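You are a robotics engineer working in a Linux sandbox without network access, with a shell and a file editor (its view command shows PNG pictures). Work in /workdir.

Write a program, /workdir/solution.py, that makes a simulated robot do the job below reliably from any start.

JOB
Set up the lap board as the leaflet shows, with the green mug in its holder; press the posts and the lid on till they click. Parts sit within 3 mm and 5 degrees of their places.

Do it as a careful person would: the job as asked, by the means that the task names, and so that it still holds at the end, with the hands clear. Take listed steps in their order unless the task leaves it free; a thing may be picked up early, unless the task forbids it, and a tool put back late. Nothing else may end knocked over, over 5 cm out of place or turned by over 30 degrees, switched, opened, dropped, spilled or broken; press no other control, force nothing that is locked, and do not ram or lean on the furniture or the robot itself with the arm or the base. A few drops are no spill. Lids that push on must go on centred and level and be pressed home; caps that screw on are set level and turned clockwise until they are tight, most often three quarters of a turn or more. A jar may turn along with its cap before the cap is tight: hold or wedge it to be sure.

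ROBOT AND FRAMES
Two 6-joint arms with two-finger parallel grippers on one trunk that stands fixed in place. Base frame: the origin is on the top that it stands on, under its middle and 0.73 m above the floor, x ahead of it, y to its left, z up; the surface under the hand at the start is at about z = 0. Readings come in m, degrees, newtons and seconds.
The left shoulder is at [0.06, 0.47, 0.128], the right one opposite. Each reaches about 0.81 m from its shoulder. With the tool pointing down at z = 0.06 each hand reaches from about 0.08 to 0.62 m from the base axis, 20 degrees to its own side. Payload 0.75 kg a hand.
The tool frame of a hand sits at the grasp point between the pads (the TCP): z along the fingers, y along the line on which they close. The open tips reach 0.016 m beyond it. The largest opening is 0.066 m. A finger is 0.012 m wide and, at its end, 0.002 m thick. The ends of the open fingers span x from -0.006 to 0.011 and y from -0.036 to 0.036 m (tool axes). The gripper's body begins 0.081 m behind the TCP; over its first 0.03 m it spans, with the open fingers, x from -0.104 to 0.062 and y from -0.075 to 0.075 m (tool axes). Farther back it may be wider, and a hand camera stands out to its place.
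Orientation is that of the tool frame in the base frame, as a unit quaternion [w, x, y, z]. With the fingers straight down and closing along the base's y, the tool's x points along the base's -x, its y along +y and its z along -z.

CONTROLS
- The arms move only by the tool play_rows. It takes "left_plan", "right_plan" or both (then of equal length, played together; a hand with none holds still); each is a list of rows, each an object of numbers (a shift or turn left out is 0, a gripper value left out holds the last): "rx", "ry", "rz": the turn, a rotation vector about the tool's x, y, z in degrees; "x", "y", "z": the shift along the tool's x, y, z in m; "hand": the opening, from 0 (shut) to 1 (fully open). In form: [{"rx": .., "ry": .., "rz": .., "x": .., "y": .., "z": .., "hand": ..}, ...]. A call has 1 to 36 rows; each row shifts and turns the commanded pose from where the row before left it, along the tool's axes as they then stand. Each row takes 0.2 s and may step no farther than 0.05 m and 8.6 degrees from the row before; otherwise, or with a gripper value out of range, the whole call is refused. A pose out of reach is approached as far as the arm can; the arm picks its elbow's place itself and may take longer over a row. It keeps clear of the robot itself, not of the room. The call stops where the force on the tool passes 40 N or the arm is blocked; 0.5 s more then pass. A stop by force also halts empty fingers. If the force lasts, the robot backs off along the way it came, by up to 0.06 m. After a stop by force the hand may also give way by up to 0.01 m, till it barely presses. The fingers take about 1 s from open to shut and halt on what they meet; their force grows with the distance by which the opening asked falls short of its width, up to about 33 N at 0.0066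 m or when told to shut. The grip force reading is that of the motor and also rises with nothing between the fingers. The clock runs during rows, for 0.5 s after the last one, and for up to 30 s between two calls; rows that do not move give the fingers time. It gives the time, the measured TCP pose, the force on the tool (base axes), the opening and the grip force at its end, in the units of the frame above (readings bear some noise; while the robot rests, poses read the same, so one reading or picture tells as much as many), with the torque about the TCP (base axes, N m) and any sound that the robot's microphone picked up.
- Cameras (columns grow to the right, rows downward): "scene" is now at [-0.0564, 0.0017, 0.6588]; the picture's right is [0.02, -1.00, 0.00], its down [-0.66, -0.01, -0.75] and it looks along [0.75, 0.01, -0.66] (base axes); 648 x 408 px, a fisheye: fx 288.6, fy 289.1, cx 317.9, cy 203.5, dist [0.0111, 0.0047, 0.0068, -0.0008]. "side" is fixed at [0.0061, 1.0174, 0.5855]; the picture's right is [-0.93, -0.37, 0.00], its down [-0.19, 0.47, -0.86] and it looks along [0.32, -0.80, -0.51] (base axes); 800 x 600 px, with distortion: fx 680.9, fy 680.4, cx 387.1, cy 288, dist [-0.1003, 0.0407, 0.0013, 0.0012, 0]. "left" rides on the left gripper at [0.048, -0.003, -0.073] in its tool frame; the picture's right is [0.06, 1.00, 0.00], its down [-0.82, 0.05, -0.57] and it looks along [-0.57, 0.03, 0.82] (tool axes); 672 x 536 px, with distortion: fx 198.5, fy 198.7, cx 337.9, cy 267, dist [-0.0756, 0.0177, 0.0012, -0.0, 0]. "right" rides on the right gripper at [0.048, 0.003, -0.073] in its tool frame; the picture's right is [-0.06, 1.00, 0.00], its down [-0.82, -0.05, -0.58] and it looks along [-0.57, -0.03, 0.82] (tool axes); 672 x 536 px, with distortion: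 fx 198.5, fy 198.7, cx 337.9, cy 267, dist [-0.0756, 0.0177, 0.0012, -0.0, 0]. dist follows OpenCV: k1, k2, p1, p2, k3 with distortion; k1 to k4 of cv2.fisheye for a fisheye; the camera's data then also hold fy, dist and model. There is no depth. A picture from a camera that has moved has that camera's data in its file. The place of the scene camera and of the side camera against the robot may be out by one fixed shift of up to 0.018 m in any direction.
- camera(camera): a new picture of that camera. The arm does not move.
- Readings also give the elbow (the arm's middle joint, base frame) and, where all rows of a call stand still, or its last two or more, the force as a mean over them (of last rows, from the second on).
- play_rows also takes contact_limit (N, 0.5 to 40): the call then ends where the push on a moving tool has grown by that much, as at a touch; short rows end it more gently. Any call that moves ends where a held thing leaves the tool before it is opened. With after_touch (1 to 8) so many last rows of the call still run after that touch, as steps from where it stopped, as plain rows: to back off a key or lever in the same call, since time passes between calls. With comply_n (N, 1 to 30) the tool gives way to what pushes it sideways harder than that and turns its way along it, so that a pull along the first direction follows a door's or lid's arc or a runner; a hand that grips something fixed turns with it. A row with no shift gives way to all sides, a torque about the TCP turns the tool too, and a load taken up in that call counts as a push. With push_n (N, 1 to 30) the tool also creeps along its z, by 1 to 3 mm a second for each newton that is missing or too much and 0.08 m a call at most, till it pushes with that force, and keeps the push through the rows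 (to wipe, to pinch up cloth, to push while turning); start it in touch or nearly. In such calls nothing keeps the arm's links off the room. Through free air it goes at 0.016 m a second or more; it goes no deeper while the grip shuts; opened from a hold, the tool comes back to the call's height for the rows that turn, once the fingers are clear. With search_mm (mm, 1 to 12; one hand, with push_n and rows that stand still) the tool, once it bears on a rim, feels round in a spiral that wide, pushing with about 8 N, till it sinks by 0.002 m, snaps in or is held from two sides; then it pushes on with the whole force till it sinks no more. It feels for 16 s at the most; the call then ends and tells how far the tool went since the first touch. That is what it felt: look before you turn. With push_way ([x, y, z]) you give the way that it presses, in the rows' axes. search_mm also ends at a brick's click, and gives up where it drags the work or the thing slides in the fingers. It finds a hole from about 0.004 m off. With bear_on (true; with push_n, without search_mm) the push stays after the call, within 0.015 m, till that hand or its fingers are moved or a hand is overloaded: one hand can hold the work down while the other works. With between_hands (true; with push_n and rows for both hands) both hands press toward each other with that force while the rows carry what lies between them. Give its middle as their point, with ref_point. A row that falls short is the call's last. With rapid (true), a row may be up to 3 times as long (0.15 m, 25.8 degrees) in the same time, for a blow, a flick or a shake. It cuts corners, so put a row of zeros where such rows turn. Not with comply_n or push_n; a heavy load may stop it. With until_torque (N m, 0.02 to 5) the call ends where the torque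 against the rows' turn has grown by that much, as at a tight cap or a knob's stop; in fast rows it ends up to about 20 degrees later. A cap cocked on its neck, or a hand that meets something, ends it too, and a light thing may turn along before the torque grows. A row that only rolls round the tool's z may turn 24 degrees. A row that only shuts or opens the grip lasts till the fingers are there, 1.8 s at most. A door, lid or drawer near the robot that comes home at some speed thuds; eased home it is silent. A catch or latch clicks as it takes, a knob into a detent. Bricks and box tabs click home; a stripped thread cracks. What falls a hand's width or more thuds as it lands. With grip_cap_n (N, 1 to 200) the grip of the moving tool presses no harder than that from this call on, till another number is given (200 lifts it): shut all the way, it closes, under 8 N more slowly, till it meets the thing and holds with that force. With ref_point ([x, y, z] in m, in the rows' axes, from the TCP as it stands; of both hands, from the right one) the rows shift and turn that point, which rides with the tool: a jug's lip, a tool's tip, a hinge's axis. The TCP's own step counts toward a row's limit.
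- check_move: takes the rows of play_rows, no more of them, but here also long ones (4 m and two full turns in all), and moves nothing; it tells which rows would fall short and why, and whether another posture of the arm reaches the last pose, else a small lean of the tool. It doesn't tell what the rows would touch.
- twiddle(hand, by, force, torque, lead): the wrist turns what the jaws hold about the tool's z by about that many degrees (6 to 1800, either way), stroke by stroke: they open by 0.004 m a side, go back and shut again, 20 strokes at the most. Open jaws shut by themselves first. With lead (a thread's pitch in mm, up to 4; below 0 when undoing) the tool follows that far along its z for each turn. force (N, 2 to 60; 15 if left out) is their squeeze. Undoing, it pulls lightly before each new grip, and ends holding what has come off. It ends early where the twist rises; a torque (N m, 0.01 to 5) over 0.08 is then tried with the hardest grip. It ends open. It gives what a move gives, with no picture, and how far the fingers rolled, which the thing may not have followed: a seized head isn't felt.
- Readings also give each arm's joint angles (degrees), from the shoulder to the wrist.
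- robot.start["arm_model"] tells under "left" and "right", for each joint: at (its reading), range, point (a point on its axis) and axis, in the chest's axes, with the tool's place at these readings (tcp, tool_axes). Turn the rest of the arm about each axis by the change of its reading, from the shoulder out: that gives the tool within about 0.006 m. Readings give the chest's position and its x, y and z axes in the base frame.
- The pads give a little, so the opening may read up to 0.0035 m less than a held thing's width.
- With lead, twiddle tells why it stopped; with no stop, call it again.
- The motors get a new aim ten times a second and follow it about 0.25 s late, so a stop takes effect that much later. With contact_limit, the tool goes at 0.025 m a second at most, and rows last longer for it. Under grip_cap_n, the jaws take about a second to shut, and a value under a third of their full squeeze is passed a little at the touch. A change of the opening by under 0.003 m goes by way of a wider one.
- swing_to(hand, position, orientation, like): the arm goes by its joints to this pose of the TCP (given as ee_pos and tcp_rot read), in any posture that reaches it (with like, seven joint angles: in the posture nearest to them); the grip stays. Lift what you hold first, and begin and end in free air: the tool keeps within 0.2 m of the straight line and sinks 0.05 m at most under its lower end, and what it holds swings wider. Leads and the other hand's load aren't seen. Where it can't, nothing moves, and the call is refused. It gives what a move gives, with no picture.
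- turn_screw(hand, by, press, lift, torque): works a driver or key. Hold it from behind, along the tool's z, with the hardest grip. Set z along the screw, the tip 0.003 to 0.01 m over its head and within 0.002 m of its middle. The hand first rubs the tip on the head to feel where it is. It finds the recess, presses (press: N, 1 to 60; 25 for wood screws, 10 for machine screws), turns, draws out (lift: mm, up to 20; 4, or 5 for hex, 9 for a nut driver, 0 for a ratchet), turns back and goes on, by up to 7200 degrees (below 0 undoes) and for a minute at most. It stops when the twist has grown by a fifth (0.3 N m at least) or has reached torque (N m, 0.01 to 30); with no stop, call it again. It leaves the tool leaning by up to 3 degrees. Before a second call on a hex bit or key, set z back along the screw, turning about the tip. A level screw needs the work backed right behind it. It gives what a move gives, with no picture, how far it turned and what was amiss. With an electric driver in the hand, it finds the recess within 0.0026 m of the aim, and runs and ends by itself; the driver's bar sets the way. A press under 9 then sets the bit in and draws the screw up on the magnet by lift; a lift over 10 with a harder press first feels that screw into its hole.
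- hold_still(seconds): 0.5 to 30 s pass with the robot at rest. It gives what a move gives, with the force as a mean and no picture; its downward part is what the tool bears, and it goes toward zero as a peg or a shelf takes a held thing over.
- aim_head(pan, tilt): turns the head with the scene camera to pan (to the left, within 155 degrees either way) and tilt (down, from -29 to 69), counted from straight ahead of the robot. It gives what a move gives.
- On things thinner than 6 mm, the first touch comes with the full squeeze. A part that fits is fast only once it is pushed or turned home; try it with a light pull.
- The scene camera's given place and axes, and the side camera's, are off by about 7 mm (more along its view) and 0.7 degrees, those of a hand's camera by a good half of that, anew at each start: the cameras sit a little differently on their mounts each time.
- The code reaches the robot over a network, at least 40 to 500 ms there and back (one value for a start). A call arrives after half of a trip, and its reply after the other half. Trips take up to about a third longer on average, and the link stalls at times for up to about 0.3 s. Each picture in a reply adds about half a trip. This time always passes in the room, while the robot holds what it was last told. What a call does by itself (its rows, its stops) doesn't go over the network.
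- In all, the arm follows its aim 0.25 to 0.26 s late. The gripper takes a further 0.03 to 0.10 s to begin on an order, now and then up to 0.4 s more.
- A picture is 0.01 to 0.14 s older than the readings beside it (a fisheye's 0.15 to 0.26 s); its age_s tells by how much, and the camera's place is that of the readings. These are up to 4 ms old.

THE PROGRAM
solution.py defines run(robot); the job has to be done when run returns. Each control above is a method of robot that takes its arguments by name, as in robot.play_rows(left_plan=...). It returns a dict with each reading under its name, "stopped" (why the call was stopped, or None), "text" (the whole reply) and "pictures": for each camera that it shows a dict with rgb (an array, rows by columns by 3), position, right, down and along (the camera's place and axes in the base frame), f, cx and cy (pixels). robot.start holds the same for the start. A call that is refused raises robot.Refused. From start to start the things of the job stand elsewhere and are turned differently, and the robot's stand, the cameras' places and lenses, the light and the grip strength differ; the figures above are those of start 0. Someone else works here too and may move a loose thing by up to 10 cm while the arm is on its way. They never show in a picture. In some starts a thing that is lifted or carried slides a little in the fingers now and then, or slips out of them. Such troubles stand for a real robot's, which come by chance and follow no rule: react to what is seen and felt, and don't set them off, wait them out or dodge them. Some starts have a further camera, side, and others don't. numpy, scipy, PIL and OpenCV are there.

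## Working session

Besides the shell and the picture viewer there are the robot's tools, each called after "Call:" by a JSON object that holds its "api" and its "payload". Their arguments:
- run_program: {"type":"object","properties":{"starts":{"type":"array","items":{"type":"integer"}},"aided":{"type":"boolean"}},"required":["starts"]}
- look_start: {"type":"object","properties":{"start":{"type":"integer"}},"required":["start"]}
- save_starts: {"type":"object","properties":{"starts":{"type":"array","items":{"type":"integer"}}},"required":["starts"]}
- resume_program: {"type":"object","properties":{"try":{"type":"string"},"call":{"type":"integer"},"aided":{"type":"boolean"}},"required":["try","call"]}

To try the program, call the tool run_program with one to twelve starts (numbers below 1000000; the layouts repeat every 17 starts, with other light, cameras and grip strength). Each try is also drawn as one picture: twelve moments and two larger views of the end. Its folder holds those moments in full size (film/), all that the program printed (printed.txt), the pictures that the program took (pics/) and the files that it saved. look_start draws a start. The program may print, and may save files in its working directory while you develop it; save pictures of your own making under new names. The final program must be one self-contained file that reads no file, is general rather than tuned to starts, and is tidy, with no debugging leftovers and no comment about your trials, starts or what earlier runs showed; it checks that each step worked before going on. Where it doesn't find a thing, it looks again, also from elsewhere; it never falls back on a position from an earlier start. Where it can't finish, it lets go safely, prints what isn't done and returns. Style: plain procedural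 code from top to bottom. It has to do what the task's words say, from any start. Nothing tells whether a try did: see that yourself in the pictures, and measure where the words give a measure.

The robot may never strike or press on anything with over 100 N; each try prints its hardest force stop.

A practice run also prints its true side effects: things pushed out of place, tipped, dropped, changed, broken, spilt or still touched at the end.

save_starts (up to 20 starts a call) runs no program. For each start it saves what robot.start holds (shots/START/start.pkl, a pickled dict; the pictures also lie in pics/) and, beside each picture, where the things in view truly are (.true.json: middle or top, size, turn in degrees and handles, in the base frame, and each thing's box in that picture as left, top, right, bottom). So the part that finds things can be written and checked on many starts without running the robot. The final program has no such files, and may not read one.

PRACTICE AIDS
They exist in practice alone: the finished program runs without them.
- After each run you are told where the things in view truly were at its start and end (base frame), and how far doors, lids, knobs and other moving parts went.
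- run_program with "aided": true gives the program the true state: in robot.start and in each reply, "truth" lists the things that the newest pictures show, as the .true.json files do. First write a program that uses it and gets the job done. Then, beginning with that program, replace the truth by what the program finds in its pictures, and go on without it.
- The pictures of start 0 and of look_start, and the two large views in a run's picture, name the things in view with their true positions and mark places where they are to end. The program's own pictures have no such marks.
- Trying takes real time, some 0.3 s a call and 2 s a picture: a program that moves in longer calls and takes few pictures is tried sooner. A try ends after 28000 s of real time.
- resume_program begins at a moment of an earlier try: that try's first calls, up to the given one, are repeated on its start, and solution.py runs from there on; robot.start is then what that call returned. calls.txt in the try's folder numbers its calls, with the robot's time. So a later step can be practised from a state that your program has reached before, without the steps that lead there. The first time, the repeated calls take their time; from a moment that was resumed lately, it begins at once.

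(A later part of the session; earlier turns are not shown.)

Call:
{"api": "run_program", "payload": {"starts": [39,29,21,26,11,30,14,15,16,51], "aided": true}}

```text
start 39: the program ran to its end; ended at 738 s after 486 calls; force stops 0; side effects: none; picture: runs/011_start39/film.png
truly, at the start (base frame, m): lap board middle [0.258, 0.083, 0.014], turned 90.0 degrees; holder ring middle [0.333, 0.545, 0.008], turned 7.0 degrees; grip pad middle [0.263, -0.423, 0.006], turned -155.0 degrees; trial mug middle [0.129, -0.265, 0.063], turned -132.0 degrees; long straw middle [0.365, -0.292, 0.1], turned -100.0 degrees; scoop bowl middle [0.394, 0.357, 0.023], turned -88.0 degrees; pill cup middle [0.202, 0.406, 0.019], turned -76.0 degrees; thick-handled spoon middle [0.261, -0.135, 0.013], turned 1.0 degrees; holder post middle [0.447, 0.199, 0.04], turned 47.0 degrees; holder post middle [0.429, 0.133, 0.04], turned -67.0 degrees; holder post middle [0.462, 0.489, 0.04], turned 56.0 degrees; mug lid middle [0.261, -0.241, 0.016], turned -102.0 degrees; straw block middle [0.365, -0.292, 0.023], turned -100.0 degrees; leaflet middle [0.587, 0.128, 0.133], turned -91.0 degrees
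truly, at the end (base frame, m): lap board middle [0.257, 0.081, 0.014], turned 90.0 degrees; holder ring middle [0.249, 0.19, 0.084], turned -30.0 degrees; grip pad middle [0.244, 0.18, 0.024], turned 166.0 degrees; trial mug middle [0.244, 0.18, 0.092], turned -135.0 degrees; long straw middle [0.244, 0.181, 0.128], turned 39.0 degrees; scoop bowl middle [0.222, -0.02, 0.041], turned 170.0 degrees; pill cup middle [0.187, 0.078, 0.037], turned -143.0 degrees; thick-handled spoon middle [0.329, 0.022, 0.031], turned 91.0 degrees; holder post middle [0.187, 0.179, 0.058], turned 78.0 degrees; holder post middle [0.272, 0.229, 0.058], turned -102.0 degrees; holder post middle [0.273, 0.13, 0.058], turned -14.0 degrees; mug lid middle [0.244, 0.18, 0.163], turned 3.0 degrees; straw block middle [0.364, -0.293, 0.023], turned -100.0 degrees; cutlery grip middle [0.35, -0.726, 0.054], turned -99.0 degrees
The lap board is set up.

start 29: the program ran to its end; ended at 745 s after 493 calls; force stops 0; side effects: none; picture: runs/011_start29/film.png
truly, at the start (base frame, m): lap board middle [0.268, 0.08, 0.014], turned 2.0 degrees; holder ring middle [0.112, 0.315, 0.008], turned 153.0 degrees; grip pad middle [0.096, -0.344, 0.006], turned 166.0 degrees; trial mug middle [0.391, -0.4, 0.063], turned -136.0 degrees; long straw middle [0.393, -0.267, 0.1], turned -113.0 degrees; scoop bowl middle [0.359, 0.37, 0.023], turned -86.0 degrees; pill cup middle [0.524, 0.395, 0.019], turned -81.0 degrees; thick-handled spoon middle [0.309, -0.111, 0.013], turned -1.0 degrees; holder post middle [0.48, 0.32, 0.04], turned 85.0 degrees; holder post middle [0.198, 0.565, 0.04], turned 168.0 degrees; holder post middle [0.271, 0.504, 0.04], turned -15.0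 degrees; mug lid middle [0.095, -0.174, 0.016], turned -2.0 degrees; straw block middle [0.393, -0.267, 0.023], turned -113.0 degrees; leaflet middle [0.607, 0.05, 0.133], turned -93.0 degrees
truly, at the end (base frame, m): lap board middle [0.268, 0.08, 0.014], turned 2.0 degrees; holder ring middle [0.375, 0.09, 0.084], turned -118.0 degrees; grip pad middle [0.366, 0.095, 0.024], turned -3.0 degrees; trial mug middle [0.365, 0.095, 0.092], turned -90.0 degrees; long straw middle [0.364, 0.095, 0.128], turned -8.0 degrees; scoop bowl middle [0.167, 0.11, 0.041], turned -72.0 degrees; pill cup middle [0.264, 0.148, 0.037], turned 111.0 degrees; thick-handled spoon middle [0.21, 0.006, 0.031], turned 2.0 degrees; holder post middle [0.318, 0.065, 0.058], turned 77.0 degrees; holder post middle [0.364, 0.153, 0.058], turned 21.0 degrees; holder post middle [0.416, 0.069, 0.058], turned -42.0 degrees; mug lid middle [0.365, 0.095, 0.163], turned 40.0 degrees; cutlery grip middle [0.35, -0.726, 0.054], turned -99.0 degrees; straw block middle [0.392, -0.269, 0.023], turned -113.0 degrees
Trouble: the ring is not where it was
The lap board is set up.

start 21: the program ran to its end; ended at 725 s after 479 calls; force stops 0; side effects: none; picture: runs/011_start21/film.png
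truly, at the start (base frame, m): lap board middle [0.196, -0.028, 0.014], turned 86.0 degrees; holder ring middle [0.445, 0.415, 0.008], turned 88.0 degrees; grip pad middle [0.431, -0.454, 0.006], turned 106.0 degrees; trial mug middle [0.503, -0.326, 0.063], turned 141.0 degrees; long straw middle [0.329, -0.374, 0.1], turned -67.0 degrees; scoop bowl middle [0.338, 0.247, 0.023], turned -69.0 degrees; pill cup middle [0.169, 0.239, 0.019], turned -113.0 degrees; thick-handled spoon middle [0.322, -0.268, 0.013], turned 0.0 degrees; holder post middle [0.279, 0.405, 0.04], turned 74.0 degrees; holder post middle [0.474, 0.272, 0.04], turned -143.0 degrees; holder post middle [0.158, 0.383, 0.04], turned 45.0 degrees; mug lid middle [0.142, -0.301, 0.016], turned -75.0 degrees; straw block middle [0.329, -0.374, 0.023], turned -67.0 degrees; leaflet middle [0.541, -0.025, 0.133], turned -89.0 degrees; cutlery grip middle [0.35, -0.826, 0.054], turned -99.0 degrees
truly, at the end (base frame, m): lap board middle [0.196, -0.028, 0.014], turned 86.0 degrees; holder ring middle [0.196, 0.08, 0.084], turned -33.0 degrees; grip pad middle [0.19, 0.07, 0.024], turned 178.0 degrees; trial mug middle [0.19, 0.071, 0.092], turned 154.0 degrees; long straw middle [0.189, 0.072, 0.128], turned -4.0 degrees; scoop bowl middle [0.154, -0.125, 0.041], turned -172.0 degrees; pill cup middle [0.125, -0.025, 0.037], turned -168.0 degrees; thick-handled spoon middle [0.264, -0.092, 0.031], turned 86.0 degrees; holder post middle [0.215, 0.02, 0.058], turned 31.0 degrees; holder post middle [0.133, 0.075, 0.058], turned 135.0 degrees; holder post middle [0.221, 0.119, 0.058], turned -49.0 degrees; mug lid middle [0.19, 0.071, 0.163], turned -18.0 degrees; straw block middle [0.33,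 -0.377, 0.023], turned -67.0 degrees
The lap board is set up.

start 26: the program ran to its end; ended at 600 s after 459 calls; force stops 0; side effects: none; picture: runs/011_start26/film.png
truly, at the start (base frame, m): lap board middle [0.36, 0.082, 0.014], turned -88.0 degrees; holder ring middle [0.381, 0.563, 0.008], turned 76.0 degrees; grip pad middle [0.324, -0.266, 0.006], turned -34.0 degrees; trial mug middle [0.197, -0.354, 0.063], turned 119.0 degrees; long straw middle [0.333, -0.382, 0.1], turned -104.0 degrees; scoop bowl middle [0.255, 0.359, 0.023], turned -89.0 degrees; pill cup middle [0.444, 0.353, 0.019], turned -99.0 degrees; thick-handled spoon middle [0.482, -0.256, 0.013], turned 143.0 degrees; holder post middle [0.277, 0.476, 0.04], turned 98.0 degrees; holder post middle [0.125, 0.128, 0.04], turned 136.0 degrees; holder post middle [0.161, 0.298, 0.04], turned -144.0 degrees; mug lid middle [0.092, -0.186, 0.016], turned -68.0 degrees; leaflet middle [0.612, 0.067, 0.133], turned -92.0 degrees; straw block middle [0.333, -0.382, 0.023], turned -104.0 degrees
truly, at the end (base frame, m): lap board middle [0.36, 0.082, 0.014], turned -88.0 degrees; holder ring middle [0.37, -0.007, 0.084], turned 32.0 degrees; grip pad middle [0.375, -0.015, 0.024], turned -22.0 degrees; trial mug middle [0.374, -0.016, 0.092], turned -161.0 degrees; long straw middle [0.375, -0.015, 0.128], turned -69.0 degrees; scoop bowl middle [0.392, 0.183, 0.041], turned -48.0 degrees; pill cup middle [0.43, 0.086, 0.037], turned -46.0 degrees; thick-handled spoon middle [0.286, 0.139, 0.031], turned -88.0 degrees; holder post middle [0.349, -0.066, 0.058], turned -50.0 degrees; holder post middle [0.432, -0.014, 0.058], turned 78.0 degrees; holder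 post middle [0.345, 0.033, 0.058], turned -82.0 degrees; mug lid middle [0.374, -0.016, 0.163], turned -96.0 degrees; straw block middle [0.333, -0.383, 0.023], turned -103.0 degrees; cutlery grip middle [0.35, -0.726, 0.054], turned -99.0 degrees
The lap board is set up.

start 11: the program ran to its end; ended at 666 s after 464 calls; force stops 0; side effects: none; picture: runs/011_start11/film.png
truly, at the start (base frame, m): lap board middle [0.329, 0.061, 0.014], turned -92.0 degrees; holder ring middle [0.42, 0.53, 0.008], turned 53.0 degrees; grip pad middle [0.123, -0.35, 0.006], turned -45.0 degrees; trial mug middle [0.472, -0.29, 0.063], turned 40.0 degrees; long straw middle [0.353, -0.38, 0.1], turned -70.0 degrees; scoop bowl middle [0.064, 0.163, 0.023], turned 17.0 degrees; pill cup middle [0.356, 0.298, 0.019], turned -139.0 degrees; thick-handled spoon middle [0.135, -0.181, 0.013], turned 108.0 degrees; holder post middle [0.436, 0.332, 0.04], turned -108.0 degrees; holder post middle [0.145, 0.281, 0.04], turned 59.0 degrees; holder post middle [0.34, 0.413, 0.04], turned -118.0 degrees; mug lid middle [0.347, -0.273, 0.016], turned 15.0 degrees; leaflet middle [0.581, 0.107, 0.133], turned -88.0 degrees; straw block middle [0.353, -0.38, 0.023], turned -70.0 degrees
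truly, at the end (base frame, m): lap board middle [0.329, 0.061, 0.014], turned -92.0 degrees; holder ring middle [0.332, -0.028, 0.084], turned 28.0 degrees; grip pad middle [0.338, -0.036, 0.024], turned -86.0 degrees; trial mug middle [0.337, -0.039, 0.092], turned 88.0 degrees; long straw middle [0.338, -0.039, 0.128], turned -34.0 degrees; scoop bowl middle [0.366, 0.16, 0.041], turned 94.0 degrees; pill cup middle [0.399, 0.061, 0.037], turned -41.0 degrees; thick-handled spoon middle [0.259, 0.123, 0.031], turned -92.0 degrees; holder post middle [0.308, -0.086, 0.058], turned -180.0 degrees; holder post middle [0.311, 0.013, 0.058], turned 67.0 degrees; holder post middle [0.395, -0.039, 0.058], turned -149.0 degrees; mug lid middle [0.337, -0.039, 0.163], turned 43.0 degrees; straw block middle [0.354, -0.38, 0.023], turned -70.0 degrees; cutlery grip middle [0.35, -0.726, 0.054], turned -99.0 degrees
The lap board is set up.

start 30: the program ran to its end; ended at 653 s after 465 calls; force stops 0; side effects: none; picture: runs/011_start30/film.png
truly, at the start (base frame, m): lap board middle [0.349, -0.039, 0.014], turned -86.0 degrees; holder ring middle [0.332, 0.47, 0.008], turned 141.0 degrees; grip pad middle [0.08, -0.15, 0.006], turned -5.0 degrees; trial mug middle [0.356, -0.326, 0.063], turned 175.0 degrees; long straw middle [0.401, -0.45, 0.1], turned -80.0 degrees; scoop bowl middle [0.368, 0.262, 0.023], turned 56.0 degrees; pill cup middle [0.092, 0.152, 0.019], turned 146.0 degrees; thick-handled spoon middle [0.183, -0.33, 0.013], turned -161.0 degrees; holder post middle [0.263, 0.328, 0.04], turned 3.0 degrees; holder post middle [0.499, 0.21, 0.04], turned -176.0 degrees; holder post middle [0.116, -0.001, 0.04], turned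 176.0 degrees; mug lid middle [0.287, -0.518, 0.016], turned 62.0 degrees; leaflet middle [0.601, -0.031, 0.133], turned -89.0 degrees; straw block middle [0.401, -0.45, 0.023], turned -80.0 degrees
truly, at the end (base frame, m): lap board middle [0.349, -0.039, 0.014], turned -86.0 degrees; holder ring middle [0.363, -0.145, 0.084], turned 154.0 degrees; grip pad middle [0.367, -0.135, 0.024], turned -52.0 degrees; trial mug middle [0.367, -0.136, 0.092], turned -148.0 degrees; long straw middle [0.366, -0.136, 0.128], turned -39.0 degrees; scoop bowl middle [0.376, 0.063, 0.041], turned 1.0 degrees; pill cup middle [0.419, -0.03, 0.037], turned 161.0 degrees; thick-handled spoon middle [0.274, 0.017, 0.031], turned -86.0 degrees; holder post middle [0.425, -0.131, 0.058], turned -94.0 degrees; holder post middle [0.336, -0.088, 0.058], turned -172.0 degrees; holder post middle [0.343, -0.187, 0.058], turned -150.0 degrees; mug lid middle [0.367, -0.136, 0.163], turned 116.0 degrees; straw block middle [0.401, -0.45, 0.023], turned -80.0 degrees
The lap board is set up.

start 14: the program ran to its end; ended at 722 s after 470 calls; force stops 0; side effects: none; picture: runs/011_start14/film.png
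truly, at the start (base frame, m): lap board middle [0.34, -0.025, 0.014], turned -87.0 degrees; holder ring middle [0.25, 0.442, 0.008], turned 68.0 degrees; grip pad middle [0.272, -0.465, 0.006], turned 163.0 degrees; trial mug middle [0.051, -0.173, 0.063], turned -60.0 degrees; long straw middle [0.376, -0.458, 0.1], turned -114.0 degrees; scoop bowl middle [0.317, 0.261, 0.023], turned -93.0 degrees; pill cup middle [0.389, 0.429, 0.019], turned -39.0 degrees; thick-handled spoon middle [0.306, -0.253, 0.013], turned 0.0 degrees; holder post middle [0.427, 0.351, 0.04], turned -55.0 degrees; holder post middle [0.195, 0.233, 0.04], turned -53.0 degrees; holder post middle [0.499, 0.2, 0.04], turned -28.0 degrees; mug lid middle [0.218, -0.356, 0.016], turned -108.0 degrees; leaflet middle [0.61, -0.075, 0.133], turned -89.0 degrees
truly, at the end (base frame, m): lap board middle [0.339, -0.025, 0.014], turned -87.0 degrees; holder ring middle [0.352, -0.132, 0.084], turned 153.0 degrees; grip pad middle [0.356, -0.122, 0.024], turned 176.0 degrees; trial mug middle [0.358, -0.122, 0.092], turned -118.0 degrees; long straw middle [0.358, -0.122, 0.128], turned -65.0 degrees; scoop bowl middle [0.368, 0.077, 0.041], turned -34.0 degrees; pill cup middle [0.41, -0.018, 0.037], turned -105.0 degrees; thick-handled spoon middle [0.264, 0.031, 0.031], turned -87.0 degrees; holder post middle [0.326, -0.075, 0.058], turned -92.0 degrees; holder post middle [0.414, -0.119, 0.058], turned -151.0 degrees; holder post middle [0.331, -0.173, 0.058], turned -65.0 degrees; mug lid middle [0.358, -0.122, 0.163], turned -94.0 degrees; straw block middle [0.376, -0.458, 0.023], turned -114.0 degrees
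The lap board is set up.

start 15: the program ran to its end; ended at 603 s after 462 calls; force stops 0; side effects: none; picture: runs/011_start15/film.png
truly, at the start (base frame, m): lap board middle [0.352, -0.015, 0.014], turned -91.0 degrees; holder ring middle [0.235, 0.431, 0.008], turned -103.0 degrees; grip pad middle [0.236, -0.511, 0.006], turned 162.0 degrees; trial mug middle [0.426, -0.319, 0.063], turned 22.0 degrees; long straw middle [0.362, -0.437, 0.1], turned -69.0 degrees; scoop bowl middle [0.292, 0.263, 0.023], turned -89.0 degrees; pill cup middle [0.503, 0.241, 0.019], turned -19.0 degrees; thick-handled spoon middle [0.104, -0.261, 0.013], turned 144.0 degrees; holder post middle [0.382, 0.348, 0.04], turned 21.0 degrees; holder post middle [0.622, 0.23, 0.04], turned -166.0 degrees; holder post middle [0.194, 0.036, 0.04], turned -148.0 degrees; mug lid middle [0.253, -0.301, 0.016], turned -92.0 degrees; leaflet middle [0.602, -0.031, 0.133], turned -93.0 degrees; straw block middle [0.362, -0.437, 0.023], turned -69.0 degrees
truly, at the end (base frame, m): lap board middle [0.352, -0.015, 0.014], turned -91.0 degrees; holder ring middle [0.358, -0.103, 0.084], turned 29.0 degrees; grip pad middle [0.362, -0.113, 0.024], turned -168.0 degrees; trial mug middle [0.364, -0.113, 0.092], turned 64.0 degrees; long straw middle [0.365, -0.113, 0.128], turned -28.0 degrees; scoop bowl middle [0.387, 0.085, 0.041], turned -41.0 degrees; pill cup middle [0.421, -0.013, 0.037], turned -28.0 degrees; thick-handled spoon middle [0.281, 0.046, 0.031], turned -91.0 degrees; holder post middle [0.42, -0.114, 0.058], turned 90.0 degrees; holder post middle [0.335, -0.063, 0.058], turned 144.0 degrees; holder post middle [0.334, -0.162, 0.058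], turned -119.0 degrees; mug lid middle [0.364, -0.113, 0.163], turned -83.0 degrees; straw block middle [0.362, -0.437, 0.023], turned -69.0 degrees
The lap board is set up.

start 16: the program ran to its end; ended at 636 s after 442 calls; force stops 0; side effects: none; picture: runs/011_start16/film.png
truly, at the start (base frame, m): lap board middle [0.301, -0.028, 0.014], turned -91.0 degrees; holder ring middle [0.275, 0.452, 0.008], turned 106.0 degrees; grip pad middle [0.244, -0.437, 0.006], turned 63.0 degrees; trial mug middle [0.448, -0.36, 0.063], turned -13.0 degrees; long straw middle [0.336, -0.453, 0.1], turned -103.0 degrees; scoop bowl middle [0.323, 0.263, 0.023], turned -87.0 degrees; pill cup middle [0.433, 0.305, 0.019], turned -173.0 degrees; thick-handled spoon middle [0.314, -0.249, 0.013], turned 1.0 degrees; holder post middle [0.141, 0.087, 0.04], turned -117.0 degrees; holder post middle [0.224, 0.331, 0.04], turned 174.0 degrees; holder post middle [0.209, 0.28, 0.04], turned -18.0 degrees; mug lid middle [0.186, -0.33, 0.016], turned -88.0 degrees; leaflet middle [0.577, -0.017, 0.133], turned -96.0 degrees; straw block middle [0.336, -0.453, 0.023], turned -103.0 degrees
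truly, at the end (base frame, m): lap board middle [0.301, -0.027, 0.014], turned -91.0 degrees; holder ring middle [0.307, -0.116, 0.084], turned 29.0 degrees; grip pad middle [0.312, -0.124, 0.024], turned -38.0 degrees; trial mug middle [0.312, -0.126, 0.092], turned 17.0 degrees; long straw middle [0.312, -0.125, 0.128], turned -60.0 degrees; scoop bowl middle [0.338, 0.073, 0.041], turned -159.0 degrees; pill cup middle [0.37, -0.025, 0.037], turned 106.0 degrees; thick-handled spoon middle [0.23, 0.033, 0.031], turned -91.0 degrees; holder post middle [0.283, -0.174, 0.058], turned -138.0 degrees; holder post middle [0.284, -0.076, 0.058], turned 153.0 degrees; holder post middle [0.369, -0.126, 0.058], turned -129.0 degrees; mug lid middle [0.312, -0.126, 0.163], turned -80.0 degrees; straw block middle [0.336, -0.453, 0.023], turned -103.0 degrees
The lap board is set up.

start 51: the program ran to its end; ended at 624 s after 222 calls; force stops 0; side effects: none; picture: runs/011_start51/film.png
truly, at the start (base frame, m): lap board middle [0.297, 0.054, 0.014], turned -179.0 degrees; holder ring middle [0.47, 0.519, 0.008], turned 31.0 degrees; grip pad middle [0.502, -0.334, 0.006], turned -47.0 degrees; trial mug middle [0.403, -0.169, 0.063], turned 132.0 degrees; long straw middle [0.344, -0.337, 0.1], turned -92.0 degrees; scoop bowl middle [0.277, 0.293, 0.023], turned -2.0 degrees; pill cup middle [0.498, 0.39, 0.019], turned -41.0 degrees; thick-handled spoon middle [0.227, -0.207, 0.013], turned 178.0 degrees; holder post middle [0.193, 0.39, 0.04], turned 113.0 degrees; holder post middle [0.202, 0.21, 0.04], turned 85.0 degrees; holder post middle [0.389, 0.313, 0.04], turned 128.0 degrees; mug lid middle [0.158, -0.304, 0.016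], turned -70.0 degrees; leaflet middle [0.604, 0.074, 0.133], turned -90.0 degrees; straw block middle [0.344, -0.337, 0.023], turned -92.0 degrees
truly, at the end (base frame, m): lap board middle [0.297, 0.054, 0.014], turned -179.0 degrees; holder ring middle [0.47, 0.519, 0.008], turned 31.0 degrees; grip pad middle [0.198, 0.041, 0.024], turned 4.0 degrees; trial mug middle [0.403, -0.169, 0.063], turned 132.0 degrees; long straw middle [0.344, -0.337, 0.1], turned -92.0 degrees; scoop bowl middle [0.277, 0.293, 0.023], turned -2.0 degrees; pill cup middle [0.498, 0.39, 0.019], turned -41.0 degrees; thick-handled spoon middle [0.227, -0.207, 0.013], turned 178.0 degrees; holder post middle [0.248, 0.07, 0.058], turned 74.0 degrees; holder post middle [0.2, -0.017, 0.058], turned 106.0 degrees; holder post middle [0.426, 0.287, 0.01], turned 56.0 degrees; mug lid middle [0.158, -0.304, 0.016], turned -70.0 degrees; straw block middle [0.344, -0.337, 0.023], turned -92.0 degrees; cutlery grip middle [0.35, -0.726, 0.054], turned -99.0 degrees
Trouble: the post is not in the fingers as it should be
Trouble: the left arm cannot get at the post
Trouble: the left arm cannot get at the post
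Trouble: the left arm cannot get at the post
Trouble: the left arm cannot get at the post
Trouble: the left arm cannot get at the post
Trouble: the left arm cannot get at the post
Trouble: the left arm cannot get at the post
Trouble: the left arm cannot get at the post
Trouble: the left arm cannot get at the post
Not done: post, ring, mug, lid, straw, cup, bowl, spoon
```

```bash
cd /workdir && export OMP_NUM_THREADS=1 && python dev/score.py runs/011_* 2>&1 | tail -30; grep -nE "TROUBLE|TEXT|PICK|search post|plan .* post" runs/011_start51/log.txt | tail -60
```

```text
Traceback (most recent call last):
  File "/workdir/dev/score.py", line 14, in <module>
    moves,views=pickle.load(open(f'/workdir/runs/{run}/data.pkl','rb')); P={};posts=[];ex=''
                            ~~~~^^^^^^^^^^^^^^^^^^^^^^^^^^^^^^^^^^^^^^
FileNotFoundError: [Errno 2] No such file or directory: '/workdir/runs/runs/011_start11/data.pkl'
1337:[219 589]    plan right post cost 1.2 tilt 0 [ 0.  0. 38.]
1338:[219 589]    plan right post cost 1.0 tilt 0 [ 0.  0. 38.]
1339:[219 589]    plan left post cost 6.0 tilt 35 [ 0. -0. 38.]
1340:[219 589]    plan right post cost 1.0 tilt 0 [ 0.  0. 38.]
1341:[219 589]    plan right post cost 2.0 tilt 10 [-0. -0. 38.]
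1342:[219 589]    plan right post cost 1.6 tilt 5 [ 0.  0. 38.]
1343:[219 589]    plan left post cost 2.6 tilt 20 [-0.  0. 38.]
1344:[219 589]    plan right post cost 1.0 tilt 0 [ 0.  0. 38.]
1345:[219 589]    plan left post cost 2.4 tilt 20 [ 0.  0. 38.]
1346:[219 589]    plan right post cost 1.0 tilt 0 [ 0.  0. 38.]
1347:[219 589]    plan left post cost 2.7 tilt 20 [ 0.  0. 38.]
1348:[219 589]    plan right post cost 1.0 tilt 0 [ 0.  0. 38.]
1349:[219 589]    plan left post cost 3.4 tilt 25 [ 0.  0. 38.]
1350:[219 589]    plan right post cost 1.0 tilt 0 [ 0.  0. 38.]
1351:[219 589]    plan left post cost 4.5 tilt 30 [-0.  0. 38.]
1352:[219 589]    plan right post cost 1.6 tilt 5 [ 0.  0. 38.]
1353:[219 589]    plan left post cost 2.0 tilt 0 [ 0.  0. 38.]
1354:[219 589]    plan right post cost 1.9 tilt 0 [ 0.  0. 38.]
1355:[219 589]    plan left post cost 1.7 tilt 0 [ 0.  0. 38.]
1356:[219 589]    plan right post cost 2.2 tilt 0 [ 0.  0. 38.]
1357:[219 589]    plan left post cost 0.8 tilt 0 [ 0.  0. 38.]
1358:[219 589]    plan right post cost 2.7 tilt 20 [-0. -0. 38.]
1359:[219 589]    plan left post cost 0.8 tilt 0 [ 0.  0. 38.]
1360:[219 589]    plan right post cost 5.9 tilt 35 [ 0.  0. 38.]
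1361:[219 589]    plan left post cost 0.8 tilt 0 [ 0.  0. 38.]
1362:[219 589]    plan right post cost 5.7 tilt 35 [ 0.  0. 38.]
1363:[219 589]    plan left post cost 0.8 tilt 0 [ 0.  0. 38.]
1364:[219 589]    plan right post cost 5.9 tilt 35 [ 0.  0. 38.]
1365:[219 589]    plan left post cost 1.1 tilt 0 [ 0.  0. 38.]
1366:[219 589]    plan right post cost 7.8 tilt 40 [ 0.  0. 38.]
1367:[219 589]    plan left post cost 0.8 tilt 0 [ 0.  0. 38.]
1368:[219 589]    plan right post cost 18.2 tilt 50 [-0.  0. 38.]
1369:[219 589]    plan left post cost 0.8 tilt 0 [ 0.  0. 38.]
1370:[219 589]    plan right post cost 44.9 tilt 60 [ 0.  0. 38.]
1371:[219 589]    plan left post cost 0.8 tilt 0 [ 0.  0. 38.]
1372:[219 589]    plan right post cost 19.6 tilt 50 [ 0.  0. 38.]
1373:[219 589]    plan left post cost 0.8 tilt 0 [ 0. -0. 38.]
1374:[219 589]    plan right post cost 18.2 tilt 50 [ 0.  0. 38.]
1375:[219 589]    plan left post cost 1.0 tilt 0 [ 0.  0. 38.]
1376:[219 589]    plan right post cost 40.3 tilt 55 [ 0.  0. 38.]
1377:[219 589]    plan left post cost 0.7 tilt 0 [ 0.  0. 38.]
1378:[219 589]    plan left post cost 0.9 tilt 0 [ 0.  0. 38.]
1379:[219 589]    plan left post cost 1.2 tilt 0 [ 0.  0. 38.]
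1380:[219 589]    plan left post cost 0.7 tilt 0 [ 0.  0. 38.]
1381:[219 589]    plan left post cost 1.2 tilt 0 [ 0.  0. 38.]
1382:[219 589]    plan left post cost 1.8 tilt 10 [ 0.  0. 38.]
1383:[219 589]    plan left post cost 0.9 tilt 0 [ 0. -0. 38.]
1384:[219 589]    plan left post cost 1.0 tilt 0 [ 0.  0. 38.]
1385:[219 589]    plan left post cost 0.8 tilt 0 [ 0.  0. 38.]
1386:[219 589]    plan left post cost 0.8 tilt 0 [ 0.  0. 38.]
1387:[219 589]    plan left post cost 0.8 tilt 0 [ 0.  0. 38.]
1388:[219 589]    plan left post cost 0.8 tilt 0 [ 0.  0. 38.]
1389:[219 589]    plan left post cost 0.7 tilt 0 [ 0.  0. 38.]
1390:[219 589]    plan left post cost 1.1 tilt 0 [ 0.  0. 38.]
1391:[219 589]    plan left post cost 0.8 tilt 0 [ 0.  0. 38.]
1392:[219 589]    plan left post cost 0.8 tilt 0 [ 0.  0. 38.]
1393:[219 589]    plan left post cost 0.7 tilt 0 [ 0.  0. 38.]
1394:[219 589] PICK left post
1397:[220 620] TROUBLE approach the left arm cannot get at the post
1398:[220 620] TROUBLE pick the left arm cannot get at the post
```

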